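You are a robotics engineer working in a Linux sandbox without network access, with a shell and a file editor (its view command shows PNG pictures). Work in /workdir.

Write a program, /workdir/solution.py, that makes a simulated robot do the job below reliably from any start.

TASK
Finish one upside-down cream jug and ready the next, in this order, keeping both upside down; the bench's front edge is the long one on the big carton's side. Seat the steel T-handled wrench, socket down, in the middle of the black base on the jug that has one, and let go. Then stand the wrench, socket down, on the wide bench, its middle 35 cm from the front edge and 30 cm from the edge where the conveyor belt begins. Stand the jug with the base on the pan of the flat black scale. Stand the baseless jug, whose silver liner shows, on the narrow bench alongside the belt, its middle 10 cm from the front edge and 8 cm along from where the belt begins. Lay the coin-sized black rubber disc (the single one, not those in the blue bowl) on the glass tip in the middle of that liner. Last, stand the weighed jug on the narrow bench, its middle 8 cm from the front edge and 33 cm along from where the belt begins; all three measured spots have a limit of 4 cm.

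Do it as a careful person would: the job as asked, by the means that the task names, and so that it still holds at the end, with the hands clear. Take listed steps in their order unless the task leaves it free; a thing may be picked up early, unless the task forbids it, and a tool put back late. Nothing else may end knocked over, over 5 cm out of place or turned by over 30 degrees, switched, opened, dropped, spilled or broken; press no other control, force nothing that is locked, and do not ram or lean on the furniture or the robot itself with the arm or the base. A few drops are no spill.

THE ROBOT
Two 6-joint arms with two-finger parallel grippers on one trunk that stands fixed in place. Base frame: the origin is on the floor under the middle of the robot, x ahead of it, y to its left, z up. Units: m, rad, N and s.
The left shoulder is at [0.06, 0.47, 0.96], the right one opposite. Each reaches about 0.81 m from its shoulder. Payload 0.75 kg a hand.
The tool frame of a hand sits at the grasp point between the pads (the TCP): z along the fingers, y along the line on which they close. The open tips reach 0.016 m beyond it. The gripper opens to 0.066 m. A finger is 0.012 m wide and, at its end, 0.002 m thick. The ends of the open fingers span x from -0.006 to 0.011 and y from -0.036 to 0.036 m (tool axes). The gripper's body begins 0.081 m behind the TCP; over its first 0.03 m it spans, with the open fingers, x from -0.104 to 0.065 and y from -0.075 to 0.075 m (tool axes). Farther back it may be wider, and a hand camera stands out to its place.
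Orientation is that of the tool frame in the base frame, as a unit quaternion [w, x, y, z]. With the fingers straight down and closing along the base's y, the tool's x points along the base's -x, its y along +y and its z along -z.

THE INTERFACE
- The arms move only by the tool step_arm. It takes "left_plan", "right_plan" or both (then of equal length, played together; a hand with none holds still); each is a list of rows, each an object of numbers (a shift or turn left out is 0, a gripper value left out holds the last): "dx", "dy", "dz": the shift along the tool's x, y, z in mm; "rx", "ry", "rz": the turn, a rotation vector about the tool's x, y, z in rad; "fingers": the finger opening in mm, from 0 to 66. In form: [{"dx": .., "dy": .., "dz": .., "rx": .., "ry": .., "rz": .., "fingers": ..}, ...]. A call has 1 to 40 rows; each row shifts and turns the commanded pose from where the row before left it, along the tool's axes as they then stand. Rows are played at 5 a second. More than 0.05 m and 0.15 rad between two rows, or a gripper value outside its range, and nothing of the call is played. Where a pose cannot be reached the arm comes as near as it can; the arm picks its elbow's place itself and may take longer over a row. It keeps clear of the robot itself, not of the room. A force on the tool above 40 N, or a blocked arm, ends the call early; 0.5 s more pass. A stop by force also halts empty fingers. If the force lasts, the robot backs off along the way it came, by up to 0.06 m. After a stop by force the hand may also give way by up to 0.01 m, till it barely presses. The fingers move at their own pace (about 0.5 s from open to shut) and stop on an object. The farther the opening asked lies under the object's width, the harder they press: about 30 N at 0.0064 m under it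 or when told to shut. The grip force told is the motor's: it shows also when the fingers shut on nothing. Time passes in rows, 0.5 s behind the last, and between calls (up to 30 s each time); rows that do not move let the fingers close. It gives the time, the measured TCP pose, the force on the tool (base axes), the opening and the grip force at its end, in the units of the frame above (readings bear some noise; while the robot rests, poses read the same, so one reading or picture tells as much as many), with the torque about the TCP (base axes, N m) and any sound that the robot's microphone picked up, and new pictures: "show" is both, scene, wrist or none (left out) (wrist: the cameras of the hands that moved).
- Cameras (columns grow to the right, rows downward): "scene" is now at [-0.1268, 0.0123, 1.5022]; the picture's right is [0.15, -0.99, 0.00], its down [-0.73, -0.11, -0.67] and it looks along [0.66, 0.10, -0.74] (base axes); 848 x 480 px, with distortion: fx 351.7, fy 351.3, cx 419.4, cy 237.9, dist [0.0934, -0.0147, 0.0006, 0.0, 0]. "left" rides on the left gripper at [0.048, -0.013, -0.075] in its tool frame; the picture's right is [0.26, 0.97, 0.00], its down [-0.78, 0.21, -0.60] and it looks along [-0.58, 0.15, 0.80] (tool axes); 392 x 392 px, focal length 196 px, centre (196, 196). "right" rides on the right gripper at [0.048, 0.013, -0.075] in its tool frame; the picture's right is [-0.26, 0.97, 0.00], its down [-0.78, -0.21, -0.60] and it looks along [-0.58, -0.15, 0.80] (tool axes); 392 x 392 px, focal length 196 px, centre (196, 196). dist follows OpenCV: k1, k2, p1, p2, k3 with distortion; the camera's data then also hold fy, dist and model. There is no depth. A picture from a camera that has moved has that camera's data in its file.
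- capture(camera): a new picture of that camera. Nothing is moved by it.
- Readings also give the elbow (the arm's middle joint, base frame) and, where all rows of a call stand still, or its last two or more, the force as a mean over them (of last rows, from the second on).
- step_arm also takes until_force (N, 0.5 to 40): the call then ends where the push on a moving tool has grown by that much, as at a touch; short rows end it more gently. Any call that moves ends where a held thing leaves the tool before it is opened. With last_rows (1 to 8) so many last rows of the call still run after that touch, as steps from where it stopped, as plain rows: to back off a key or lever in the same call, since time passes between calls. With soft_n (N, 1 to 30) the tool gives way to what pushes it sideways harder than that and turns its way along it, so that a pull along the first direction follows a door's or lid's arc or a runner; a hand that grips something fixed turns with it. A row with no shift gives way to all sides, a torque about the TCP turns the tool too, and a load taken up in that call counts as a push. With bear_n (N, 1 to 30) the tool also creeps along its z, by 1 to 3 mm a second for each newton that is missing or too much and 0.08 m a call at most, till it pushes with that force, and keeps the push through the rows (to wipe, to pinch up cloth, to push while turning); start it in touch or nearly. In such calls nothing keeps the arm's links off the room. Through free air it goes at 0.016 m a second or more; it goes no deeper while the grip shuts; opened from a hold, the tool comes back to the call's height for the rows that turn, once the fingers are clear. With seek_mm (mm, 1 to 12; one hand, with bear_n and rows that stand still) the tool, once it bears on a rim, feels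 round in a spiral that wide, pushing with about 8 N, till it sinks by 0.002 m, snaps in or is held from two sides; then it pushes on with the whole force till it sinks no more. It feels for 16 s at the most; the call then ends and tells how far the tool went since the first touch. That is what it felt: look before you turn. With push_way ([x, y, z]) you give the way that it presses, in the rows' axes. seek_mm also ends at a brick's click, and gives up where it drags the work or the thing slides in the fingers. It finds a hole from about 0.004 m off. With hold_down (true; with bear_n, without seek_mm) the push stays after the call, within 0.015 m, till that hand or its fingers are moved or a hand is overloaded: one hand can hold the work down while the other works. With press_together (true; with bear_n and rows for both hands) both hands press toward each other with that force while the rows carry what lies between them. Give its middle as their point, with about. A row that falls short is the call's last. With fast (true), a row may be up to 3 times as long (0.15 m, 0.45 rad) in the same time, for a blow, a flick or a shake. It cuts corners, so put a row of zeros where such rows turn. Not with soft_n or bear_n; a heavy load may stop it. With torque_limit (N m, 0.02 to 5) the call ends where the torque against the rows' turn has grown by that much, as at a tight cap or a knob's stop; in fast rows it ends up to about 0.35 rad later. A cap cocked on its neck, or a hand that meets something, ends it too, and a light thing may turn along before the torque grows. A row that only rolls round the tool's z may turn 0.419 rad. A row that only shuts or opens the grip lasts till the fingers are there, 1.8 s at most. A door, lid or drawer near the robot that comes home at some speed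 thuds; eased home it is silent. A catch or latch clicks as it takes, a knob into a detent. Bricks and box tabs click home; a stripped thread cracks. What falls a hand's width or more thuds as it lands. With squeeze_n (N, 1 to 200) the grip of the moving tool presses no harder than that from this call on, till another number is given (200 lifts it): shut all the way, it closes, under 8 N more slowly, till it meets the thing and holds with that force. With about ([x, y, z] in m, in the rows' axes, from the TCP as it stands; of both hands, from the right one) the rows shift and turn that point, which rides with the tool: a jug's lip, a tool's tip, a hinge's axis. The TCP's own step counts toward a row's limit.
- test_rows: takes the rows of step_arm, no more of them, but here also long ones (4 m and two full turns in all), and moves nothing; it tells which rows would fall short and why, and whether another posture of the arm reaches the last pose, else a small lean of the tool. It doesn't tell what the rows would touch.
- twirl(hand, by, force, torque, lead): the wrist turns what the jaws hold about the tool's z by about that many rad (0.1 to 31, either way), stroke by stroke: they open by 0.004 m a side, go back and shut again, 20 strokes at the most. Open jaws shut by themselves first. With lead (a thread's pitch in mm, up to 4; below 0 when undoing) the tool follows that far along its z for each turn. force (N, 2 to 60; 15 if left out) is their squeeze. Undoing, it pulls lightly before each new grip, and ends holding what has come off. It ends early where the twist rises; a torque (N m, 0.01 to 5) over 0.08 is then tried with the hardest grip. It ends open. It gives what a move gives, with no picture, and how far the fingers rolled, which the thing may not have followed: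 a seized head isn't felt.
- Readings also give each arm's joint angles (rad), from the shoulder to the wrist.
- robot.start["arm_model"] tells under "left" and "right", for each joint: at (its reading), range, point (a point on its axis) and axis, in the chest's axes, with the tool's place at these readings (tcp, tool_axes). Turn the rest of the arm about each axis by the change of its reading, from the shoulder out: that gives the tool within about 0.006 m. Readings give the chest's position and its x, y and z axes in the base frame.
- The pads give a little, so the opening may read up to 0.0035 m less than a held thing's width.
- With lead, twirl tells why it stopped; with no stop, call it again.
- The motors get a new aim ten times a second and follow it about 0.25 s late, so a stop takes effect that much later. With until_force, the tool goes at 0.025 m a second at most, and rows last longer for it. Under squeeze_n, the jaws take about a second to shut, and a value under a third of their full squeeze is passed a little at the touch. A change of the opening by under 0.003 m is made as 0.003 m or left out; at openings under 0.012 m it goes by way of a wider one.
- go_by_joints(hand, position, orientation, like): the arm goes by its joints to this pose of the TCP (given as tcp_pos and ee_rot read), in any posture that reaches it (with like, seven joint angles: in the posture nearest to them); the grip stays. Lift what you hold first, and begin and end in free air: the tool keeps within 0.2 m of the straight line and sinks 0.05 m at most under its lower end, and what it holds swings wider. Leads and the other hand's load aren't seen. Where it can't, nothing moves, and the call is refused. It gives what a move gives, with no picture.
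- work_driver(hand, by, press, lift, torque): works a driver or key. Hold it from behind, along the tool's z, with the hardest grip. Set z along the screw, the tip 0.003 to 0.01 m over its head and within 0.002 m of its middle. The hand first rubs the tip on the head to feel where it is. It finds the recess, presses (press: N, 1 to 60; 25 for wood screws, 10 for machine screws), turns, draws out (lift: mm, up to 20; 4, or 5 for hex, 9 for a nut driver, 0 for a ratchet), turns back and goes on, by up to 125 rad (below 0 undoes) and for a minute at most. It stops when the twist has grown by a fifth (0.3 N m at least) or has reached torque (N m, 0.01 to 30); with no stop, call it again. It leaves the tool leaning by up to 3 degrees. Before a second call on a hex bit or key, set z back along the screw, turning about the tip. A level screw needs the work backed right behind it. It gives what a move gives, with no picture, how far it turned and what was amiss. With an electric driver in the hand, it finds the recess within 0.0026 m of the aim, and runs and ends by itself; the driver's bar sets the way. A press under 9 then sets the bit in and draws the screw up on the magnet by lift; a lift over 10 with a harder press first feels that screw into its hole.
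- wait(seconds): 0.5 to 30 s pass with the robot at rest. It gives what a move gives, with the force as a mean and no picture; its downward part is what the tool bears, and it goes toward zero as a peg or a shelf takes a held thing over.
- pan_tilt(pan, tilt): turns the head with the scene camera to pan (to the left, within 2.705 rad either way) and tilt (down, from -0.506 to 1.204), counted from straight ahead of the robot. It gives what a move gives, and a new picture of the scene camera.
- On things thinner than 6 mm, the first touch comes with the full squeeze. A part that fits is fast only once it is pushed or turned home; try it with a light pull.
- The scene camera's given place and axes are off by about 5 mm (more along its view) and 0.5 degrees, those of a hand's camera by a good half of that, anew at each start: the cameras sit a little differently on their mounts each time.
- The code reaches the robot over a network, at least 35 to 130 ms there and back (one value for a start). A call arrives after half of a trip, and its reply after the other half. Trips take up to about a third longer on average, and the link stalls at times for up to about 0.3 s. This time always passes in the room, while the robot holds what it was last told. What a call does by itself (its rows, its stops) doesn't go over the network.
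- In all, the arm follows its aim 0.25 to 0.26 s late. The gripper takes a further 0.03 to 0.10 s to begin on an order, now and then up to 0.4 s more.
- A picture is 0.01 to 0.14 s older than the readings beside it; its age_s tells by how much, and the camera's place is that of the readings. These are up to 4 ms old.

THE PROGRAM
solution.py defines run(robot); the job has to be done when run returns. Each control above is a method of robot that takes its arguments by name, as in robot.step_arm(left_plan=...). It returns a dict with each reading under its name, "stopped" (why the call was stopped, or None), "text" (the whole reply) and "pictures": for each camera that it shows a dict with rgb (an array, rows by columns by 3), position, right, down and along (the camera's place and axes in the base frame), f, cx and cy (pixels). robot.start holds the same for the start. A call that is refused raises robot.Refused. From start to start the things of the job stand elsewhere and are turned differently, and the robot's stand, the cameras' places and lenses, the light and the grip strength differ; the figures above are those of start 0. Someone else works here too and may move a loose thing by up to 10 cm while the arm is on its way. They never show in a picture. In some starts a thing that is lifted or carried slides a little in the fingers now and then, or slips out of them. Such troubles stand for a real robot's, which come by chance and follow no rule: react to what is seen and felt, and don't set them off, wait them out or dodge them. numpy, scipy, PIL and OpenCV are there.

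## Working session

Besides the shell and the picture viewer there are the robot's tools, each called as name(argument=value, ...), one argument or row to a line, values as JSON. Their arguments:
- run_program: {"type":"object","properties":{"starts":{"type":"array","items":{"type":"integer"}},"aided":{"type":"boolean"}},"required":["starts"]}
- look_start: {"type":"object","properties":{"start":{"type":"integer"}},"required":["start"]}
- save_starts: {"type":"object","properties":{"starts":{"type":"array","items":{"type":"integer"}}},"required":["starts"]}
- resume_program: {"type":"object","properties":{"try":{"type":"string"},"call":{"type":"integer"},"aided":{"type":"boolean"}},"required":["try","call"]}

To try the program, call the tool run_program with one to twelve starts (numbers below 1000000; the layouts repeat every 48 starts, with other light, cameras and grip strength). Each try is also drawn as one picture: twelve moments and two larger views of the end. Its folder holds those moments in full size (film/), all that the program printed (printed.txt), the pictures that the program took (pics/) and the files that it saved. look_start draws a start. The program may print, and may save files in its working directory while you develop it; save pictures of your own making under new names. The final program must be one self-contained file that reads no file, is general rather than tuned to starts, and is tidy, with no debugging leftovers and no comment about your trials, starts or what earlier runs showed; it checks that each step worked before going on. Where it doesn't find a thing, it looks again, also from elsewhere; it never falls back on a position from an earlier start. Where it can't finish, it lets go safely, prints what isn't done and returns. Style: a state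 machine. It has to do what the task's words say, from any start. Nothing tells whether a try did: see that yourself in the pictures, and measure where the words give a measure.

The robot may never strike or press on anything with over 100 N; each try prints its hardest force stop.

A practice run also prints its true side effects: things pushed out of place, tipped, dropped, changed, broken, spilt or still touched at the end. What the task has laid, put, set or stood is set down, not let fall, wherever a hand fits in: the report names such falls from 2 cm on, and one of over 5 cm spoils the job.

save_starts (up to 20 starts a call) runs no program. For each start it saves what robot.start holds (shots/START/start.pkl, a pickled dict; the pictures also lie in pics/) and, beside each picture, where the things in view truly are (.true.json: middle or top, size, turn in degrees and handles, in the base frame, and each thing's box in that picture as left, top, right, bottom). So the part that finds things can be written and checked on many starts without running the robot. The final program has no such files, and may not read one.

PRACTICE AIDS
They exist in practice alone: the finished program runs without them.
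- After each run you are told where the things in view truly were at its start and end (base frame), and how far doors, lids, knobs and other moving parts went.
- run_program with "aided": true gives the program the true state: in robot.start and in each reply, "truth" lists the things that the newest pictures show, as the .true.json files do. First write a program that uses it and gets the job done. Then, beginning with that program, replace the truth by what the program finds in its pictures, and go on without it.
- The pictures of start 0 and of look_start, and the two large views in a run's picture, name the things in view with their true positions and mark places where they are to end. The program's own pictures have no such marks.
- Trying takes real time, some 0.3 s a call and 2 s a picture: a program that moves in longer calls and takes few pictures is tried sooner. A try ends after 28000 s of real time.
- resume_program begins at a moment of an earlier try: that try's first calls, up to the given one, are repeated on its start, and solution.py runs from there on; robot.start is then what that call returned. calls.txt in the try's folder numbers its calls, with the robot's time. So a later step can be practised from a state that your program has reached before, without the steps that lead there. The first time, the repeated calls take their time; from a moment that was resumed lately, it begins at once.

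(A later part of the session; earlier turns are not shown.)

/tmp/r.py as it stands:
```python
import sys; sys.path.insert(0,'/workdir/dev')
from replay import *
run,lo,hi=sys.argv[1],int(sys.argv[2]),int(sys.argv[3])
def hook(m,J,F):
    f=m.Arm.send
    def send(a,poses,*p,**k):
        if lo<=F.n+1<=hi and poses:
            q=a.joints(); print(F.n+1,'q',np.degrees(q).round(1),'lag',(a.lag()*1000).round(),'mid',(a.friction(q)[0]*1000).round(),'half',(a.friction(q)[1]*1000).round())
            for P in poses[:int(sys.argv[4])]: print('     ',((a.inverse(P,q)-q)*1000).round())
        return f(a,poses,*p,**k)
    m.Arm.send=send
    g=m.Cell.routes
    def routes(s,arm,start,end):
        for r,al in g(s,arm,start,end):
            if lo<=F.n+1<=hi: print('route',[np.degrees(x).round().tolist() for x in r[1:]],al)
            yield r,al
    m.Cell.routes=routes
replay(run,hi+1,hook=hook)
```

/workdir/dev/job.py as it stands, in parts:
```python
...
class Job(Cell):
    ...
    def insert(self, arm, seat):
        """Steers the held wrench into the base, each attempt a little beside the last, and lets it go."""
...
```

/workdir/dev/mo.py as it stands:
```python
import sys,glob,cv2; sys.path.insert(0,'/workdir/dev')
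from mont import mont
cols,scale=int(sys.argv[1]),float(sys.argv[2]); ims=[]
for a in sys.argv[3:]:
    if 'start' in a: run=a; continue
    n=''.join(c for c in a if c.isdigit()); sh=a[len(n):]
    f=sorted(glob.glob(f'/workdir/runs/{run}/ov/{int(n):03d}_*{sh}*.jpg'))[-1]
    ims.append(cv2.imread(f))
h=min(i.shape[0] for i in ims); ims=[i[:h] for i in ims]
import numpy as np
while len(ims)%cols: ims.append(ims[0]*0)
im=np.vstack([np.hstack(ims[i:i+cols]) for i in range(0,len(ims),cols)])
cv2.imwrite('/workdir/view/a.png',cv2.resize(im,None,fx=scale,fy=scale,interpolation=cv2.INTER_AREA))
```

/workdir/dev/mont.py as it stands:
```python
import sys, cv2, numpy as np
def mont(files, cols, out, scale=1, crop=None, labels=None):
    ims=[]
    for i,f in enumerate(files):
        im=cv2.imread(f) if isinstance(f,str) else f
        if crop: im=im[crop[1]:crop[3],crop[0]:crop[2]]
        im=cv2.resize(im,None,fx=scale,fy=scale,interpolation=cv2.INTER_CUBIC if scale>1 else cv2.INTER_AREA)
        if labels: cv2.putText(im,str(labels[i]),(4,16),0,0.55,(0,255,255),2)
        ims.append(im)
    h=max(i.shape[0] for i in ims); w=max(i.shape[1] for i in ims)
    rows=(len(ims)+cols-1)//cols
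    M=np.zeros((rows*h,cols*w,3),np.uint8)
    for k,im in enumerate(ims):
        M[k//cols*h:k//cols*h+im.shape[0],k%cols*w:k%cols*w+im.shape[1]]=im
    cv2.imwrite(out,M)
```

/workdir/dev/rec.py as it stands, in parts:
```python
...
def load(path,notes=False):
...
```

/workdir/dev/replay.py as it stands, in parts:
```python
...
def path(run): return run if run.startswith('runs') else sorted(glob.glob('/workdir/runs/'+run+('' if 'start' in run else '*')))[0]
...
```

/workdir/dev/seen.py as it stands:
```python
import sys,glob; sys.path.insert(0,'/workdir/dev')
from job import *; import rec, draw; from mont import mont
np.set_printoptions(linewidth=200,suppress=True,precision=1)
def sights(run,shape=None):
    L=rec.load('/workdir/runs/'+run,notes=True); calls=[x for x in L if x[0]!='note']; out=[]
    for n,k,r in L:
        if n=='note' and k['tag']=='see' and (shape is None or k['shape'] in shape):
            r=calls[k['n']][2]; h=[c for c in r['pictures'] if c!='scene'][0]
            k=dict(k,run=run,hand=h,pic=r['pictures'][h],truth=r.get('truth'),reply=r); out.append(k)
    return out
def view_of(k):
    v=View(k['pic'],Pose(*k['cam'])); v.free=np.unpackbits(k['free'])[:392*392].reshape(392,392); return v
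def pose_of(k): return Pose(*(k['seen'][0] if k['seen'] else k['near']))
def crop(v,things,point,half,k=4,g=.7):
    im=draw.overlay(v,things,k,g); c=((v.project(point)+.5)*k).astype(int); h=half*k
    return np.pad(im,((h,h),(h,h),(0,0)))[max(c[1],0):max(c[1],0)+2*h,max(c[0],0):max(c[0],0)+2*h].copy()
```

```bash
cd /workdir && grep -n 'STOP' runs/03[5-9]_*/out.txt | grep -v start61 | cut -c1-150; ./py /tmp/r.py 039_start61 74 75 40 2>&1 | cut -c1-150 | head -70; grep -n '#7[0-9] \|#8[0-9] ' runs/039_start61/out.txt | cut -c1-220
```

```text
runs/035_start7/out.txt:53:  #67 STOP stretch 0.588 the left arm was stopped: stopped in row 6 (left hand): the force on the tool passed its limit at 
runs/035_start7/out.txt:54:  #68 STOP stretch 0.590 the left arm was stopped: stopped in row 5 (left hand): the force on the tool passed its limit at 
runs/035_start7/out.txt:55:  #69 STOP stretch 0.590 the left arm was stopped: stopped in row 5 (left hand): the force on the tool passed its limit at 
runs/035_start7/out.txt:56:  #70 STOP stretch 0.588 the left arm was stopped: stopped in row 3 (left hand): the force on the tool passed its limit at 
runs/035_start7/out.txt:58:  #73 STOP stretch 0.594 the left arm was stopped: stopped in row 3 (left hand): the force on the tool passed its limit at 
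runs/035_start7/out.txt:59:  #74 STOP stretch 0.594 the left arm was stopped: stopped in row 3 (left hand): the force on the tool passed its limit at 
runs/035_start7/out.txt:60:  #75 STOP stretch 0.594 the left arm was stopped: stopped in row 3 (left hand): the force on the tool passed its limit at 
runs/035_start7/out.txt:61:  #76 STOP stretch 0.592 the left arm was stopped: stopped in row 3 (left hand): the force on the tool passed its limit at 
runs/035_start7/out.txt:63:  #77 STOP stretch 0.592 the left arm was stopped: stopped in row 3 (left hand): the force on the tool passed its limit at 
runs/035_start7/out.txt:64:  #78 STOP stretch 0.592 the left arm was stopped: stopped in row 5 (left hand): the force on the tool passed its limit at 
runs/035_start7/out.txt:65:  #79 STOP stretch 0.592 the left arm was stopped: stopped in row 4 (left hand): the force on the tool passed its limit at 
runs/035_start7/out.txt:66:  #80 STOP stretch 0.592 the left arm was stopped: stopped in row 3 (left hand): the force on the tool passed its limit at 
runs/035_start7/out.txt:69:  #82 STOP stretch 0.597 the left arm was stopped: stopped in row 1 (left hand): the force on the tool passed its limit at 
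runs/035_start7/out.txt:70:  #84 STOP stretch 0.523 the left arm was stopped: stopped (left hand): the force on the tool passed its limit at 40 N (the
runs/036_start14/out.txt:110:  #140 STOP stretch 0.530 the right arm was stopped: stopped in row 6 (right hand): the held thing left the tool; the com
runs/036_start19/out.txt:191:  #270 STOP stretch 0.537 the right arm was stopped: stopped in row 14 (right hand): the held thing left the tool; the co
runs/036_start8/out.txt:58:  #76 STOP stretch 0.590 the left arm was stopped: stopped in row 15 (left hand): the force on the tool passed its limit at
runs/036_start8/out.txt:59:  #77 STOP stretch 0.593 the left arm was stopped: stopped in row 7 (left hand): the force on the tool passed its limit at 
runs/036_start8/out.txt:60:  #78 STOP stretch 0.593 the left arm was stopped: stopped in row 5 (left hand): the force on the tool passed its limit at 
runs/036_start8/out.txt:61:  #79 STOP stretch 0.593 the left arm was stopped: stopped in row 3 (left hand): the force on the tool passed its limit at 
runs/037_start19/out.txt:50:  #58 STOP stretch 0.526 the right arm was stopped: stopped in row 12 (right hand): the held thing left the tool; the comm
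runs/038_start21/out.txt:146:  #191 STOP stretch 0.349 the right arm was stopped: stopped in row 12 (right hand): the held thing left the tool; the co
runs/039_start49/out.txt:69:  #65 STOP stretch 0.490 go_by_joints was refused: it found no way there; nothing moved
runs/039_start50/out.txt:156:  #210 STOP stretch 0.485 the right arm was stopped: stopped in row 32 (right hand): the held thing left the tool; the co
runs/039_start54/out.txt:99:  #113 STOP stretch 0.448 the right arm was stopped: stopped in row 7 (right hand): the held thing left the tool; the comm
runs/039_start56/out.txt:55:  #62 STOP stretch 0.593 the left arm was stopped: stopped in row 8 (left hand): the force on the tool passed its limit at
runs/039_start56/out.txt:56:  #63 STOP stretch 0.593 the left arm was stopped: stopped in row 4 (left hand): the force on the tool passed its limit at
runs/039_start56/out.txt:57:  #64 STOP stretch 0.592 the left arm was stopped: stopped in row 3 (left hand): the force on the tool passed its limit at
runs/039_start56/out.txt:58:  #65 STOP stretch 0.593 the left arm was stopped: stopped in row 6 (left hand): the force on the tool passed its limit at
runs/039_start56/out.txt:61:  #66 STOP stretch 0.597 the left arm was stopped: stopped in row 9 (left hand): the force on the tool passed its limit at
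runs/039_start56/out.txt:62:  #67 STOP stretch 0.597 the left arm was stopped: stopped in row 5 (left hand): the force on the tool passed its limit at
runs/039_start56/out.txt:63:  #68 STOP stretch 0.597 the left arm was stopped: stopped in row 5 (left hand): the force on the tool passed its limit at
runs/039_start56/out.txt:64:  #69 STOP stretch 0.597 the left arm was stopped: stopped in row 5 (left hand): the force on the tool passed its limit at
runs/039_start60/out.txt:59:  #71 STOP stretch 0.584 the left arm was stopped: stopped in row 10 (left hand): the force on the tool passed its limit a
runs/039_start60/out.txt:60:  #72 STOP stretch 0.580 the left arm was stopped: stopped in row 16 (left hand): the force on the tool passed its limit a
runs/039_start60/out.txt:61:  #73 STOP stretch 0.581 the left arm was stopped: stopped in row 8 (left hand): the force on the tool passed its limit at
runs/039_start60/out.txt:62:  #74 STOP stretch 0.581 the left arm was stopped: stopped in row 6 (left hand): the force on the tool passed its limit at
runs/039_start62/out.txt:24:  #23 STOP stretch 0.351 the right arm was stopped: stopped in row 8 (right hand): the held thing left the tool; the comma
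runs/039_start62/out.txt:191:  #225 STOP stretch 0.529 the right arm was stopped: stopped in row 6 (right hand): the held thing left the tool; the com
runs/039_start66/out.txt:91:  #113 STOP stretch 0.449 the right arm was stopped: stopped in row 7 (right hand): the held thing left the tool; the comm
runs/039_start67/out.txt:185:  #217 STOP stretch 0.384 the right arm was stopped: stopped in row 6 (right hand): the held thing left the tool; the com
runs/039_start74/out.txt:62:  #64 STOP stretch 0.494 go_by_joints was refused: it found no way there; nothing moved
route [[23.0, 43.0, 48.0, -52.0, 36.0, -32.0], [23.0, 43.0, 103.0, -6.0, -34.0, -89.0], [23.0, 41.0, 112.0, 2.0, -46.0, -99.0]] 0.018
74 q [ 78.   43.1  48.5 -52.5  35.8 -32.5] lag [ 0. 49. 20.  1.  0. 21.] mid [ 0. 50. 21. -4.  1. 19.] half [ 3. 27.  8.  2.  4.  3.]
      [ -8. -49. -20.  -1.  -0. -21.]
      [-22. -49. -20.  -1.  -0. -21.]
      [-45. -49. -20.  -1.  -0. -21.]
      [-75. -49. -20.  -1.  -0. -21.]
      [-111.  -49.  -20.   -1.   -0.  -21.]
      [-154.  -49.  -20.   -1.   -0.  -21.]
      [-201.  -49.  -20.   -1.   -0.  -21.]
      [-253.  -49.  -20.   -1.   -0.  -21.]
      [-308.  -49.  -20.   -1.   -0.  -21.]
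      [-366.  -49.  -20.   -1.   -0.  -21.]
      [-425.  -49.  -20.   -1.   -0.  -21.]
      [-485.  -49.  -20.   -1.   -0.  -21.]
      [-545.  -49.  -20.   -1.   -0.  -21.]
      [-604.  -49.  -20.   -1.   -0.  -21.]
      [-662.  -49.  -20.   -1.   -0.  -21.]
      [-717.  -49.  -20.   -1.   -0.  -21.]
      [-769.  -49.  -20.   -1.   -0.  -21.]
      [-816.  -49.  -20.   -1.   -0.  -21.]
      [-859.  -49.  -20.   -1.   -0.  -21.]
      [-896.  -49.  -20.   -1.   -0.  -21.]
      [-925.  -49.  -20.   -1.   -0.  -21.]
      [-948.  -49.  -20.   -1.   -0.  -21.]
      [-962.  -49.  -20.   -1.   -0.  -21.]
      [-967.  -49.  -20.   -1.   -0.  -21.]
      [-967.  -26.   -6.   13.  -15.  -30.]
      [-967.  -26.   16.   31.  -43.  -53.]
      [-967.  -26.   50.   61.  -87.  -88.]
      [-967.  -26.   95.   99. -145. -135.]
      [-967.  -26.  149.  146. -214. -192.]
      [-967.  -26.  210.  199. -293. -256.]
      [-967.  -26.  278.  257. -380. -326.]
75 q [ 37.6  43.5  50.2 -52.6  35.7 -31. ] lag [ 0. -0.  0. -0. -0.  0.] mid [ 0. 50. 21. -4.  1. 19.] half [ 3. 27.  8.  2.  4.  3.]
      [ 0.  0. -0.  0.  0. -0.]
      [-57.   0.  -0.   0.   0.  -0.]
      [-106.    0.   -0.    0.    0.   -0.]
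      [-150.    0.   -0.    0.    0.   -0.]
      [-188.    0.   -0.    0.    0.   -0.]
      [-219.    0.   -0.    0.    0.   -0.]
      [-243.    0.   -0.    0.    0.   -0.]
      [-257.    0.   -0.    0.    0.   -0.]
      [-262.    0.   -0.    0.    0.   -0.]
      [-262.  -26.   -6.   13.  -15.  -31.]
      [-262.  -26.   13.   31.  -43.  -55.]
      [-262.  -26.   44.   61.  -87.  -94.]
      [-262.  -26.   84.  100. -144. -145.]
      [-262.  -26.  132.  147. -213. -206.]
      [-262.  -26.  188.  200. -292. -276.]
      [-262.  -25.  248.  259. -378. -352.]
60:  #73 held H Wrench 0.64/92 [ 333.7 -170.5  984.7] yaw 39.4 tilt [-0.4  7.9] d [ 4.2 -6.6 -3.5]
62:  #74 STOP stretch 0.571 the left arm was stopped: stopped in row 18 (left hand): the force on the tool passed its limit at 40 N (the readings are from after the stop); the co
64:  #78 held H Wrench 0.48/119 [623.  274.8 746.5] yaw 24.2 tilt [-3.8 12.3] d [ 22.3 -28.4 -10.9]
66:  #80 held H Wrench 0.47/128 [622.6 274.1 730.9] yaw 9.8 tilt [-3.3 12.1] d [ 22.6 -29.  -12.2]
```

```bash
cd /workdir && ls runs | tail -30; ls runs/039_start61 | head -20; ls runs/039_start61/film; sed -n 70,80p runs/039_start61/calls.txt | cut -c1-200
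```

```text
035_start7
035_start9
036_start11
036_start14
036_start16
036_start17
036_start19
036_start8
037_start19
038_start20
038_start21
038_start22
038_start23
038_start24
038_start25
038_start27
038_start28
038_start29
039_start49
039_start50
039_start54
039_start56
039_start58
039_start60
039_start61
039_start62
039_start66
039_start67
039_start68
039_start74
calls.txt
film
film.png
job.py
log.pkl
out.txt
ov
pics
printed.txt
solution.py
00_0s.png
01_27s.png
02_55s.png
03_83s.png
04_105s.png
05_135s.png
06_167s.png
07_203s.png
08_261s.png
09_343s.png
10_425s.png
11_500s.png
70 116.0 s step_arm
71 118.6 s step_arm
72 119.4 s step_arm
73 120.2 s step_arm
74 126.6 s step_arm
75 130.4 s step_arm
76 131.7 s go_by_joints
77 134.9 s step_arm
78 135.7 s step_arm
79 139.9 s step_arm
80 140.7 s step_arm
```

View /workdir/runs/039_start61/film.png

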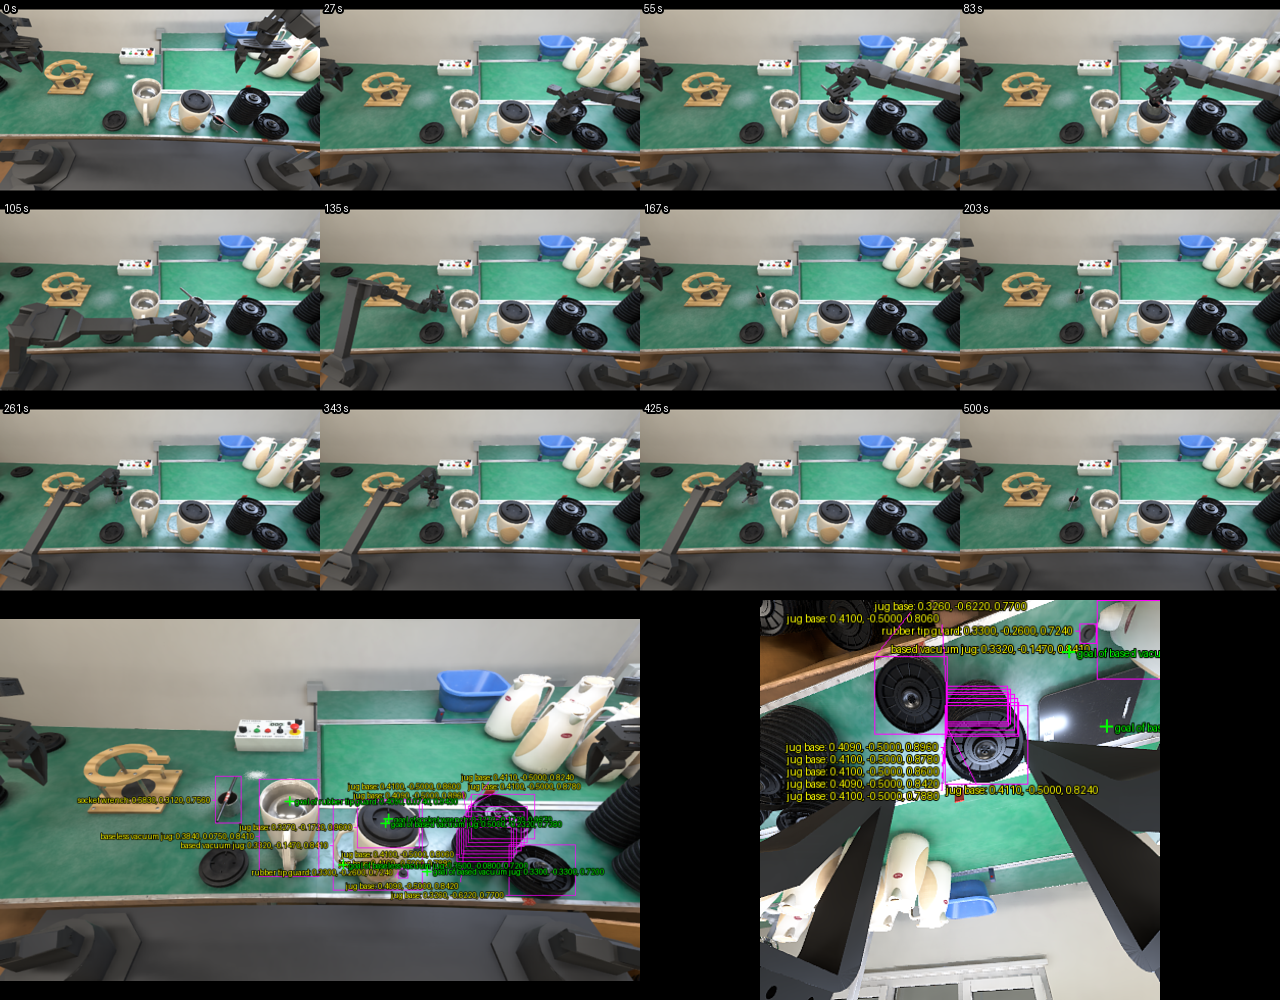

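```bash
cd /workdir && ./py - <<'E'
import sys; sys.path.insert(0,'/workdir/dev')
import rec
L=rec.load('/workdir/runs/039_start61')
for n in (73,74): print(L[n][2]['text'][:1200]); print()
E
cat runs/039_start61/printed.txt | tail -5 | cut -c1-300
```

```text
clock: 120.2
left_tcp_pos: [0.2982, -0.2035, 1.0546]
left_ee_rot: [0.518, 0.778, 0.288, 0.206]
left_wrist_force: [2.6, -23.0, -3.4]
left_mean force: [3.04, -23.54, -2.67]
left_ft_torque: [0.15, 0.18, 0.32]
left_gripper_width: 0.0072
left_grip_force: 21.9
left_joint angles: [1.361, 0.752, 0.0, 0.846, -0.916, 0.625, -0.567]
left_elbow: [0.112, 0.227, 1.1378]
right_tcp_pos: [0.2763, -0.5207, 1.1501]
right_ee_rot: [0.06, -0.009, 0.997, -0.038]
right_wrist_force: [3.4, 0.2, 1.5]
right_mean force: [3.84, 0.02, 0.96]
right_ft_torque: [-0.01, 0.0, -0.01]
right_gripper_width: 0.0659
right_grip_force: 0.0
right_joint angles: [-0.185, -0.49, 0.0, 1.738, -0.052, 1.763, -0.216]
right_elbow: [-0.0271, -0.4541, 1.253]
left joints allow a turn about the tool's z of: [2.443, -3.665]
chest position: [-0.0, 0.0001, 0.9601]
chest axes: [[1.0, 0.0, -0.0001], [0.0, 1.0, 0.0], [0.0001, 0.0, 1.0]]
head pan, tilt: [0.0, 0.801]

clock: 126.6
left_tcp_pos: [0.6762, 0.1122, 1.0364]
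left_ee_rot: [0.406, 0.634, 0.549, 0.365]
left_wrist_force: [-6.6, 2.8, -3.1]
left_ft_torque: [-0.18, -0.19, -0.14]
left_gripper_width: 0.0072
left_grip_force: 21.5
left_joint angles: [0.656, 0.759, 0.0, 0.876, -0.918, 0.623, -0.541]
left_elbow: [0.258, 0.3182, 1.137]
right_tcp_pos: [0.2761, -0.5207, 1.1503]
right_ee_rot: [0.06, -0.009, 0.997, -0.038]
right_wrist_force: [-1.8, 1.1, -4.8]
right_ft_torque: [-0.11, -0.3, 0.02]
right_gripper_width: 0.0659
right_grip_force: 0.0
right_joint angles: [-0.185, -0.49, 0.0, 1.738, -0.052, 1.763, -0.216]
right_elbow: [-0.0271, -0.4541, 1.253]
left joints allow a turn about the tool's z of: [2.443, -3.491]
chest position: [0.0001, 0.0001, 0.9601]
chest axes: [[1.0, 0.0001, 0.0], [-0.0001, 1.0, 0.0001], [0.0, -0.0001, 1.0]]
head pan, tilt: [0.0, 0.801]
stops so far: 1, the hardest at 40 N
stopped in row 18 (left hand): the force on the tool passed its limit at 40 N (the readings are from after the stop); the commanded pose is now the measured one

Trouble while standing the wrench on the wide bench: a hand is not free.
Trouble while standing the wrench on the wide bench: a hand is not free.
Not done: standing the wrench on the wide bench; standing the jug with the base on the scale; standing the baseless jug on the narrow bench; laying the disc on the glass tip; standing the weighed jug on the narrow bench; making sure that all still stands.
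calls 296 clock 500.3
```

```bash
cd /workdir && cat src/p2*.py; cat /tmp/hw.py
```

```text
# ---------------------------------------------------------------- seeing

def camera_of(picture):
    u, _, vt = np.linalg.svd(np.array([picture["right"], picture["down"], picture["along"]], float).T)
    return Pose(np.array(picture["position"], float), u @ vt)


class View:
    """A picture with its camera, whose axes are the picture's right, its down and the line of sight."""

    def __init__(self, picture, pose=None):
        self.pose = pose or camera_of(picture)
        self.focal = np.array([picture["f"], picture.get("fy", picture["f"])], float)
        self.centre = np.array([picture["cx"], picture["cy"]], float) - 0.5
        self.distortion = np.array(picture.get("dist", np.zeros(5)), float)
        self.rgb = picture["rgb"]
        self.image = np.log(cv2.GaussianBlur(picture["rgb"].astype(np.float32), (0, 0), 0.7) + 12)
        soft = cv2.GaussianBlur(self.image, (0, 0), 1.1)
        self.slopes = [cv2.Sobel(soft, cv2.CV_32F, *way, scale=0.125) for way in ((1, 0), (0, 1))]
        self.free = np.pad(np.ones(np.subtract(self.image.shape[:2], 6), np.uint8), 3)

    def project(self, points):
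        q = self.pose.local(points)
        depth = np.maximum(q[..., 2], 1e-3)
        x, y = q[..., 0] / depth, q[..., 1] / depth
        if self.distortion.any():
            k1, k2, p1, p2, k3 = self.distortion
            r2 = np.minimum(x * x + y * y, 3.0)
            g = 1 + r2 * (k1 + r2 * (k2 + r2 * k3))
            x, y = x * g + 2 * p1 * x * y + p2 * (r2 + 2 * x * x), y * g + p1 * (r2 + 2 * y * y) + 2 * p2 * x * y
        return np.stack([x, y], -1) * self.focal + self.centre

    def sample(self, image, pixels):
        flat = np.clip(pixels, -1e4, 1e4).astype(np.float32).reshape(-1, 2)
        sheet = np.pad(flat, ((0, 512 - len(flat) % 512), (0, 0))).reshape(-1, 512, 2)
        values = cv2.remap(image, sheet, None, cv2.INTER_LINEAR).reshape((-1,) + image.shape[2:])
        return values[:len(flat)].reshape(pixels.shape[:-1] + image.shape[2:])

    def sees(self, pixels):
        return self.sample(self.free, pixels) > 0

    def colours(self, points):
        """Logarithms of red, green and blue at those of the points that are in view."""
        pixels = self.project(points)
        return self.sample(self.image, pixels)[self.sees(pixels)]

    def colour(self, points):
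        values = self.colours(points)
        return np.median(values, 0) if len(values) else np.full(3, np.nan)

    def hide(self, points):
        """Takes the hull of the points out of the part of the picture that is looked at."""
        points = points[self.pose.local(points)[:, 2] > 0.004]
        if len(points) > 2:
            hull = cv2.convexHull(np.clip(self.project(points), -3000, 3000).round().astype(np.int32))
            cv2.fillPoly(self.free, [hull], 0)
            cv2.polylines(self.free, [hull], True, 0, 4)

    def without(self, *things):
        """This view less what the given (shape, pose) pairs cover."""
        view = copy(self)
        view.free = self.free.copy()
        for shape, pose in things:
            for points in shape.hulls(pose.local(self.pose.p)):
                view.hide(pose.put(points))
        return view

    def lay(self, rows, pose):
        """Pixels of an outline, and its outward normals in the picture."""
        points = pose.put(rows[:, :3])
        pixels = self.project(points)
        along = self.project(points + 1e-4 * rows[:, 3:6] @ pose.R.T) - pixels
        outward = self.project(points + 1e-4 * rows[:, 6:9] @ pose.R.T) - pixels
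        normals = unit(along[:, ::-1] * [1, -1])
        return pixels, normals * np.where((normals * outward).sum(1) < 0, -1, 1)[:, None]

    def match(self, rows, pose, shifts):
        """For each shift of the pose, a score for the outline's points lying on slopes of their kind."""
        normals = self.lay(rows, pose)[1]
        pixels = self.project(pose.put(rows[:, :3]) + shifts[:, None])
        right, down = (self.sample(slope, pixels) for slope in self.slopes)
        across = step_of(right * normals[:, :1] + down * normals[:, 1:], rows[:, 9:])
        along = step_of(right * normals[:, 1:] - down * normals[:, :1], rows[:, 9:])
        return ((np.clip((across - np.abs(along)) / 0.04, -0.3, 1) - 0.25) * self.sees(pixels)).sum(1)

    def edges(self, pixels, normals, contrast, reach):
        """How far along each normal the best edge of its kind lies, and how much it is to be trusted."""
        steps = np.arange(-reach - 1, reach + 1.01, 0.5)
        at = pixels[:, None] + normals[:, None] * steps[:, None]
        values, seen = self.sample(self.image, at), self.sees(at)
        slope = step_of(values[:, 2:] - values[:, :-2], contrast[:, None]) * (seen[:, 2:] & seen[:, :-2])
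        before, here, after, offsets = slope[:, :-2], slope[:, 1:-1], slope[:, 2:], steps[2:-2]
        peaks = np.where((here >= after) & (here > before) & seen[:, 4:] & seen[:, :-4], np.maximum(here, 0), 0)
        best = np.argmax(np.sqrt(peaks) * (1 - 0.5 * (offsets / reach) ** 2), 1)
        a, b, c, peak = (part[np.arange(len(pixels)), best] for part in (before, here, after, peaks))
        between = np.clip(0.25 * (a - c) / np.minimum(a - 2 * b + c, -1e-6), -0.5, 0.5)
        return offsets[best] + between, np.clip(peak / 0.04 - 0.5, 0, 1) * self.sees(pixels)


def step_of(change, contrast):
    """The size of a change of colour, counted with its sign where a kind of contrast is expected."""
    signed, size = np.einsum("...i,...i", change, contrast), np.sqrt(np.einsum("...i,...i", change, change))
    return np.where(contrast.any(-1), signed, 0.5 * size)


class Sighting(NamedTuple):
    pose: Pose
    share: float    # of the outline in view that lies on edges
    count: int      # points of the outline that lie on edges

    def merit(self):
        """Points on edges count for a sighting, the other points in view against it."""
        return self.count * (1.6 - 0.6 / max(self.share, 0.01))

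    def or_better(self, *others):
        """This sighting, unless one of the others is clearly better."""
        best = max(others, key=Sighting.merit)
        return best if best.merit() > self.merit() + max(0.08 * self.merit(), 2) else self


def leading(scored, count):
    return [item for _, item in sorted(scored, key=lambda pair: -pair[0])[:count]]


def fit(view, shape, pose, spread, expected=None, reaches=(6, 4, 2.5, 2, 1.5)):
    """Moves the pose till the outline lies on the picture's edges.

    spread: how far it may lie from the expected pose, as shifts of the shape's top and as turns."""
    expected, spread, top = expected or pose, np.array(spread, float), shape.top * UP
    for reach in reaches:
        rows = shape.outline(pose.local(view.pose.p))
        pixels, normals = view.lay(rows, pose)
        offsets, trust = view.edges(pixels, normals, rows[:, 9:], reach)
        targets = pixels + normals * offsets[:, None]
        for _ in range(3):
            points, pivot = pose.put(rows[:, :3]), pose.put(top)
            pixels = view.project(points)
            miss = ((targets - pixels) * normals).sum(1)
            pull = np.stack([((view.project(points + 1e-5 * e) - pixels) * normals).sum(1) * 1e5 for e in np.eye(3)], 1)
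            J = np.hstack([pull, np.cross(points - pivot, pull)]) * spread
            weight = trust / (1 + (miss / max(0.5, reach / 4)) ** 2)
            off = np.r_[pivot - expected.put(top), turn_of(pose.R @ expected.R.T)] / spread
            step = spread * np.linalg.solve(J.T @ (J * weight[:, None]) + np.eye(6), J.T @ (weight * miss) - off)
            pose = pose.turned(step[3:], pivot).shifted(step[:3])
    count = int(((trust > 0.5) & (np.abs(miss) < 0.9)).sum())
    return Sighting(pose, count / max(view.sees(pixels).sum(), 1), count)


def search(view, shape, near, extent, turns, most):
    """The poses that suit the picture best: up to extent (x, y, z) from near, turned by one of the turns."""
    step = 2.5 * length(near.put(shape.top * UP) - view.pose.p) / view.focal[0]
    tiles = np.ceil(np.array(extent[:2]) / 0.04).astype(int)
    half = np.r_[extent[:2] / tiles, extent[2]]
    counts = (half / [step, step, 2 * step] + 0.5).astype(int)
    shifts = grid(*[np.arange(-n, n + 1) * h / max(n, 1) for h, n in zip(half, counts)])
    rough = []
    for middle in grid(*[h * np.arange(1 - n, n, 2) for h, n in zip(half, (*tiles, 1))]):
        pose = near.shifted(middle)
        scores = view.match(shape.outline(pose.local(view.pose.p), turning_part=False), pose, shifts)
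        rough.append((scores.max(), pose, scores))
    found, is_round = [], len(shape.round_outline(AHEAD + UP)) > 0
    for best, pose, scores in sorted(rough, key=lambda tile: -tile[0])[:2 * most if is_round else None]:
        good = np.argsort(-scores)[:12 if is_round else None]
        for angle in turns:
            turned = pose @ upright(np.zeros(3), angle)
            rows = shape.outline(turned.local(view.pose.p), round_part=False)
            total = scores[good] + view.match(rows, turned, shifts[good])
            found.append((total.max(), turned.shifted(shifts[good[total.argmax()]])))
    poses = []
    for pose in leading(found, None):
        if len(poses) < most and all(length(pose.p - other.p) > 3 * step or abs(wrap(pose.yaw() - other.yaw())) > 0.5
                                     for other in poses):
            poses.append(pose)
    return poses


def find(view, shape, near, extent, spread, swing=0.12, most=3, sway=0.0):
    """The best sighting up to extent from near, turned by up to swing and tilted by up to sway; or None."""
    swing, found = min(swing, shape.symmetry / 2), []
    turns = np.linspace(-swing, swing, 2 * int(swing / (0.04 if swing < 0.5 else 0.09)) + 1)
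    for tilt in grid([0, -sway, sway], [0, -sway, sway], [0])[:9 if sway else 1]:
        for pose in search(view, shape, near.turned(tilt, near.put(shape.top * UP)), np.array(extent), turns, most):
            seen = fit(view, shape, pose, spread, Pose(np.r_[pose.p[:2], near.p[2]], pose.R))
            if (seen.share >= shape.least_share and seen.count >= shape.least_count
                    and (extent[0] < 0.02 or shape.has_colour(view, seen.pose))):
                found.append(seen)
        if any(seen.share > 0.8 for seen in found):
            break
    return max(found, key=Sighting.merit, default=None)


def refit(view, shape, seen, guesses, shifts, spread, reaches):
    """The sighting, or a clearly better one that starts from a shifted guess, or from a turn about its axis."""
    tried = []
    for pose in guesses:
        scores = view.match(shape.outline(pose.local(view.pose.p), turning_part=False), pose, shifts)
        tried.append((scores.max(), pose.shifted(shifts[scores.argmax()])))
    seen = seen.or_better(*[fit(view, shape, pose, spread, reaches=reaches) for pose in leading(tried, 8)])
    spun = [seen.pose @ upright(np.zeros(3), by) for by in np.linspace(-0.24, 0.24, 8)] if shape.symmetry else []
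    return seen.or_better(seen, *[fit(view, shape, pose, spread, reaches=(3, 2, 1.5)) for pose in spun])


def find_held(view, shape, tool, last):
    """The best sighting of a thing that may have slid or swung between the pads since its last pose."""
    is_disc = isinstance(shape, Disc)
    spread = [0.0015] * 3 + [0.03] * 3 if is_disc else [0.004] * 3 + [0.06, 0.06, 0.015]
    unmoved, best = fit(view, shape, last, [1e-6] * 6, reaches=(1.5,)), fit(view, shape, last, spread)
    if best.share < 0.8:
        shifts = grid(np.linspace(-1, 1, 21), [-0.13, 0, 0.13], np.linspace(-0.4, 1, 12)) * shape.slide @ tool.R.T
        level = unit(np.cross(tool.R[:, 1], UP))
        guesses = [last.turned(by * tool.R[:, 1] + roll * level, last.p if is_disc else tool.p)
                   for by, roll in grid(shape.swings, np.linspace(-0.12, 0.12, 5))]
        best = refit(view, shape, best, guesses, shifts, spread, (3, 2, 1.5) if is_disc else (6, 4, 2.5, 2, 1.5))
    return unmoved.or_better(best)


def find_resting(view, shape, seat):
    """The best sighting of a thing that lies in its seat, or beside it and leaning."""
    spread, reaches = [0.003, 0.003, 0.003, 0.06, 0.06, 0.04], (3, 2.5, 2, 1.5)
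    best = fit(view, shape, seat, spread, reaches=reaches)
    shifts = grid(*[np.linspace(-0.012, 0.012, 17)] * 2, [0.0, 0.004, 0.008])
    if best.share < 0.88:
        best = refit(view, shape.in_seat(), best, [seat @ pose for pose in shape.leans()], shifts, spread, reaches)
    if best.share < 0.75:
        far = refit(view, shape, best, [seat @ pose for pose in shape.strays()], shifts - 0.004 * UP, spread, reaches)
        best = far if far.share > shape.least_share + 0.1 else best
    return best._replace(pose=seat @ shape.rested(seat.inverse() @ best.pose, seat.local(view.pose.p)))


def find_fingers(pictures, stated, opening):
    """How the dark fingers lie if their hand's camera sits as stated, from the brightest pixels of its pictures."""
    view = View(dict(pictures[0], rgb=np.max([picture["rgb"] for picture in pictures], 0)), stated)
    fingers, home = Fingers(opening), upright(np.zeros(3))
    rows, shifts = fingers.turning_outline(None), grid(*[np.arange(-10, 11) / 1000] * 3)
    rows = rows[rows[:, 2] > 0.0]
    grey, normals = cv2.GaussianBlur(view.image.mean(2), (0, 0), 1.3), view.lay(rows, home)[1]
    pixels = view.project(rows[:, :3] + shifts[:, None])
    outside = np.minimum(view.sample(grey, pixels + 2 * normals), view.sample(grey, pixels + 6 * normals))
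    rough = home.shifted(shifts[(outside - view.sample(grey, pixels - 2 * normals)).sum(1).argmax()])
    return fit(view, fingers, rough, [0.003] * 3 + [0.005] * 3, home, reaches=(3, 2.5, 2))
import sys,time,glob,os; sys.path.insert(0,'/workdir/dev')
from seen import *
import job
def fh2(view,shape,tool,last,swing):
    spread=[0.004] * 3 + [0.06, 0.06, 0.015]; slide=.015
    unmoved, best = fit(view, shape, last, [1e-6] * 6, reaches=(1.5,)), fit(view, shape, last, spread)
    if best.share < 0.8:
        shifts = grid(np.linspace(-1, 1, 21), [-0.13, 0, 0.13], np.linspace(-0.4, 1, 12)) * slide @ tool.R.T
        level = unit(np.cross(tool.R[:, 1], UP))
        guesses = [last.turned(by * tool.R[:, 1] + roll * level, tool.p)
                   for by, roll in grid(np.linspace(-swing, swing, 2*int(swing/.06)+1), np.linspace(-0.12, 0.12, 5))]
        best = refit(view, shape, best, guesses, shifts, spread, (6, 4, 2.5, 2, 1.5))
    return unmoved.or_better(best)
for run in sys.argv[1:]:
  for k in sights(run,['Wrench']):
    if k['how']!='held' or k['hand']!='left': continue
    v=view_of(k); r=k['reply']; h=k['hand']; q=r[h+'_ee_rot']; Rm=Rotation.from_quat(np.roll(q,-1)).as_matrix(); tool=Pose(np.array(r[h+'_tcp_pos']),Rm)
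    d=rec.thing(k['truth'],'socket wrench'); last=Pose(*k['near']); out=[]
    for sw in (.3,1.2):
        t=time.time(); s=fh2(v,Wrench(),tool,last,sw); out.append(f"{s.share:.2f}/{s.count} yaw {np.degrees(wrap(s.pose.yaw()-np.radians(d['yaw']),np.pi)):.0f} tilt {np.degrees(length(s.pose.tilt())):.0f} d {(s.pose.put(.036*UP)-d['centre'])*1000} {time.time()-t:.1f}s")
    print(run,k['n'],'true t',d['tilt'],' | '.join(out))
```

```bash
cd /workdir && grep -n 'class Wrench' -A42 src/p1*.py | head -70; grep -n 'class Disc' -A45 src/p1*.py; grep -n held_share src/*.py
```

```text
252:class Wrench(Shape):
253-    """Socket down, with its rod along x."""
254-
255-    top = 0.06
256-    symmetry = np.pi
257-    held_share, swings = 0.5, np.linspace(-0.9, 0.9, 23)
258-    leanings = [0.07, 0.16, 0.27]    # beside its seat
259-    OUTER, INNER, RIM_HEIGHT = 0.035, 0.0323, 0.0604
260-    ROD_HEIGHT, ROD_HALF, ROD_RADIUS, TAPE_RADIUS = 0.0663, 0.11, 0.0048, 0.0061
261-
262-    def round_outline(self, eye):
263-        count, z = self.dense(40, eye), np.linspace(0.006, 0.05, self.dense(8, eye))
264-        return np.vstack([circle(self.OUTER + self.flare(eye), self.RIM_HEIGHT, count, BRIGHT),
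265-                          circle(self.INNER - self.flare(eye), self.RIM_HEIGHT, count, DARK),
266-                          flanks(z, np.full(len(z), self.OUTER), eye, ANY), circle(self.OUTER, 0.0, count, ANY)])
267-
268-    def rod(self, count):
269-        return np.linspace(-1, 1, count)[:, None] * (self.ROD_HALF - 0.004) * AHEAD + self.ROD_HEIGHT * UP
270-
271-    def turning_outline(self, eye):
272-        rod = self.rod(self.dense(36, eye))
273-        radius = np.where(np.abs(rod[:, :1]) < 0.024, self.TAPE_RADIUS, self.ROD_RADIUS)
274-        return tube(rod, radius, radius, eye, ANY)
275-
276-    def hulls(self, eye):
277-        rod = self.rod(23)[:, None] + np.roll(circle(self.ROD_RADIUS, 0.0, 8, ANY)[:, :3], 1, 1)
278-        return [self.round_outline(eye)[:, :3], rod.reshape(-1, 3)]
279-
280-    def gap(self, points):
281-        on_rod = np.clip(points[..., :1], -self.ROD_HALF, self.ROD_HALF) * AHEAD + self.ROD_HEIGHT * UP
282-        return np.minimum(cylinder_gap(points, self.OUTER, 0.0, self.top), length(points - on_rod) - self.ROD_RADIUS)
283-
284-    def skin(self):
285-        return np.vstack([self.rod(11)] + [circle(self.OUTER, z, 12, ANY)[:, :3] for z in (0.0, self.top)])
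286-
287-
288:class WrenchedJug(BasedJug):
289-    """With the wrench on it, at a pose in the jug's frame."""
290-
291-    def __init__(self, pose):
292-        self.wrench, self.pose = Wrench(), pose
293-
294-    def on_top(self, rows):
295-        points, tangents, outward, contrast = np.hsplit(rows, 4)
296-        return rows_of(self.pose.put(points), tangents @ self.pose.R.T, outward @ self.pose.R.T, contrast)
297-
298-    def round_outline(self, eye):
299-        return np.vstack([super().round_outline(eye), self.on_top(self.wrench.round_outline(self.pose.local(eye)))])
300-
301-    def turning_outline(self, eye):
302-        return np.vstack([super().turning_outline(eye), self.on_top(self.wrench.turning_outline(self.pose.local(eye)))])
303-
304-    def gap(self, points):
305-        return np.minimum(super().gap(points), self.wrench.gap(self.pose.local(points)))
306-
307-    def has_colour(self, view, pose):
308-        return True
309-
310-
311-class Disc(Shape):
312-    top = 0.002
313-    symmetry = 0.0
314-    least_share, least_count = 0.7, 12
315-    swings, slide = np.linspace(-0.6, 0.6, 11), 0.004
316-    leanings = [0.45]          # beside its seat
317-    RADIUS, EDGE, KNOB, HEIGHT = 0.0145, 0.0012, 0.0059, 0.0073
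318-
319-    def __init__(self, squash=np.eye(3), near_rim=ANY):
320-        self.squash, self.near_rim = squash, near_rim
321-
311:class Disc(Shape):
312-    top = 0.002
313-    symmetry = 0.0
314-    least_share, least_count = 0.7, 12
315-    swings, slide = np.linspace(-0.6, 0.6, 11), 0.004
316-    leanings = [0.45]          # beside its seat
317-    RADIUS, EDGE, KNOB, HEIGHT = 0.0145, 0.0012, 0.0059, 0.0073
318-
319-    def __init__(self, squash=np.eye(3), near_rim=ANY):
320-        self.squash, self.near_rim = squash, near_rim
321-
322-    def in_seat(self):
323-        """On the liner, its darker mirror image borders on the near rim."""
324-        return Disc(self.squash, np.negative(DARK))
325-
326-    def strays(self):
327-        """Flat on the dome."""
328-        steps = np.arange(-3, 4) * 0.015
329-        places = [np.r_[xy, BaselessJug.dome(length(xy))] for xy in grid(steps, steps) if length(xy) < 0.05]
330-        normals = unit((places + BaselessJug.LINER * UP) / BaselessJug.LINER ** 2)
331-        return [Pose(p, turn(np.cross(UP, n))) for p, n in zip(places, normals)]
332-
333-    def rested(self, pose, eye):
334-        slides = np.outer(np.linspace(-0.007, 0.007, 57), unit(pose.p - eye))
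335-        rim = pose.put(self.skin()) + slides[:, None]
336-        gaps = rim[..., 2] - BaselessJug.dome(length(rim[..., :2]))
337-        return pose.shifted(slides[np.abs(gaps.min(1) - self.EDGE).argmin()])
338-
339-    def gripped(self, width, across):
340-        return Disc(np.eye(3) - max(1 - (width + 0.0005) / (2 * self.RADIUS), 0) * np.outer(across, across))
341-
342-    def round_outline(self, eye):
343-        rim = circle(self.RADIUS - self.flare(eye), 0.0, self.dense(32, eye), DARK)
344-        facing, close = rim[:, 6:9] @ unit(eye * [1, 1, 0]), length(eye) < 0.21
345-        rim[facing < 0, 2] = self.EDGE
346-        rim[(facing < -0.3) & close, 9:] = ANY
347-        rim[(facing > 0.4) & close, 9:] = self.near_rim
348-        knob = circle(self.KNOB, self.HEIGHT, 24, np.negative(DARK))
349-        behind = eye + (knob[:, :3] - eye) * (eye[2] - self.EDGE) / max(eye[2] - self.HEIGHT, 1e-3)
350-        near, free = knob[:, 6:9] @ eye > 0, length(behind[:, :2]) > self.RADIUS
351-        knob[~near, 9:] = DARK
352-        rows = np.vstack([rim, knob[(near | free) & close]])
353-        rows[:, :3], rows[:, 3:6] = rows[:, :3] @ self.squash, rows[:, 3:6] @ self.squash
354-        return rows
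355-
356-    def gap(self, points):
src/p1_shapes.py:77:    held_share = 0.58          # the same share, when it is seen in the fingers
src/p1_shapes.py:257:    held_share, swings = 0.5, np.linspace(-0.9, 0.9, 23)
src/p5_cell.py:206:        if seen.share > load.shape.held_share and seen.count >= 15:
```

```bash
cd /workdir && ./py dev/mo.py 3 1.0 039_start61 73 78 80 2>&1 | tail -3; grep -n 'slide' src/p1*.py | head; grep -h 'held H Wrench' runs/03[5-9]_*/out.txt | awk '{print $5}' | cut -d/ -f1 | sort | uniq -c | awk '{printf "%s:%s ",$2,$1}'
```

```text
79:    slide = 0.015              # by which it may shift there
315:    swings, slide = np.linspace(-0.6, 0.6, 11), 0.004
334:        slides = np.outer(np.linspace(-0.007, 0.007, 57), unit(pose.p - eye))
335:        rim = pose.put(self.skin()) + slides[:, None]
337:        return pose.shifted(slides[np.abs(gaps.min(1) - self.EDGE).argmin()])
0.32:1 0.38:3 0.39:2 0.40:2 0.41:2 0.42:4 0.43:3 0.44:2 0.45:2 0.47:1 0.48:1 0.49:1 0.53:2 0.56:1 0.57:4 0.58:4 0.59:2 0.60:5 0.61:11 0.62:5 0.63:9 0.64:11 0.65:10 0.66:15 0.67:13 0.68:17 0.69:15 0.70:15 0.71:12 0.72:17 0.73:22 0.74:17 0.75:14 0.76:12 0.77:14 0.78:16 0.79:16 0.80:18 0.81:14 0.82:5 0.83:11 0.84:4 0.85:3 0.86:2 
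```

View /workdir/view/a.png

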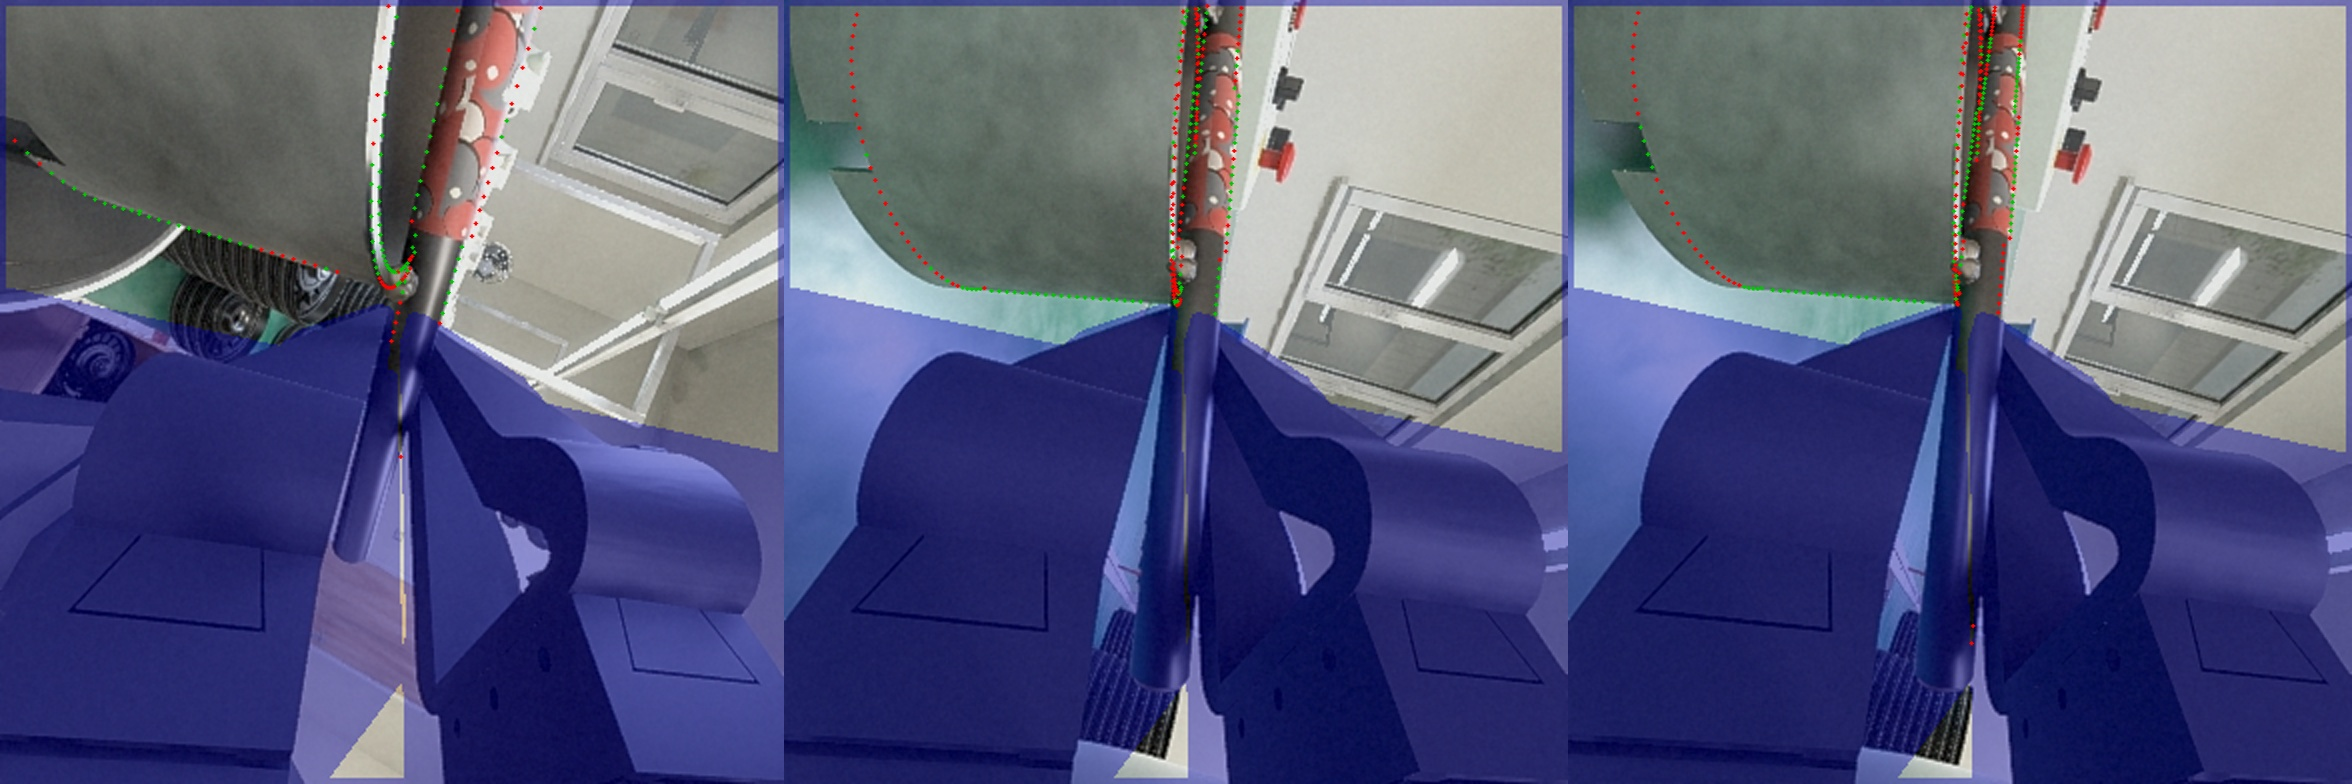

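```bash
cd /workdir && sed -n 1,40p dev/seen.py; cat > /tmp/hl.py <<'E'
import sys,time,glob,os; sys.path.insert(0,'/workdir/dev')
from seen import *
for d in sorted(glob.glob('/workdir/runs/03[2-9]_start*')):
  run=os.path.basename(d)
  try: K=list(sights(run,['Wrench']))
  except Exception as e: continue
  for k in K:
    if k['how']!='held': continue
    s=k.get('seen') or k.get('out')
    print(k.keys()); sys.exit()
E
./py /tmp/hl.py
```

```text
import sys,glob; sys.path.insert(0,'/workdir/dev')
from job import *; import rec, draw; from mont import mont
np.set_printoptions(linewidth=200,suppress=True,precision=1)
def sights(run,shape=None):
    L=rec.load('/workdir/runs/'+run,notes=True); calls=[x for x in L if x[0]!='note']; out=[]
    for n,k,r in L:
        if n=='note' and k['tag']=='see' and (shape is None or k['shape'] in shape):
            r=calls[k['n']][2]; h=[c for c in r['pictures'] if c!='scene'][0]
            k=dict(k,run=run,hand=h,pic=r['pictures'][h],truth=r.get('truth'),reply=r); out.append(k)
    return out
def view_of(k):
    v=View(k['pic'],Pose(*k['cam'])); v.free=np.unpackbits(k['free'])[:392*392].reshape(392,392); return v
def pose_of(k): return Pose(*(k['seen'][0] if k['seen'] else k['near']))
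def crop(v,things,point,half,k=4,g=.7):
    im=draw.overlay(v,things,k,g); c=((v.project(point)+.5)*k).astype(int); h=half*k
    return np.pad(im,((h,h),(h,h),(0,0)))[max(c[1],0):max(c[1],0)+2*h,max(c[0],0):max(c[0],0)+2*h].copy()
dict_keys(['tag', 'n', 'how', 'shape', 'cam', 'free', 'near', 'seen', 'state', 'run', 'hand', 'pic', 'truth', 'reply'])
```

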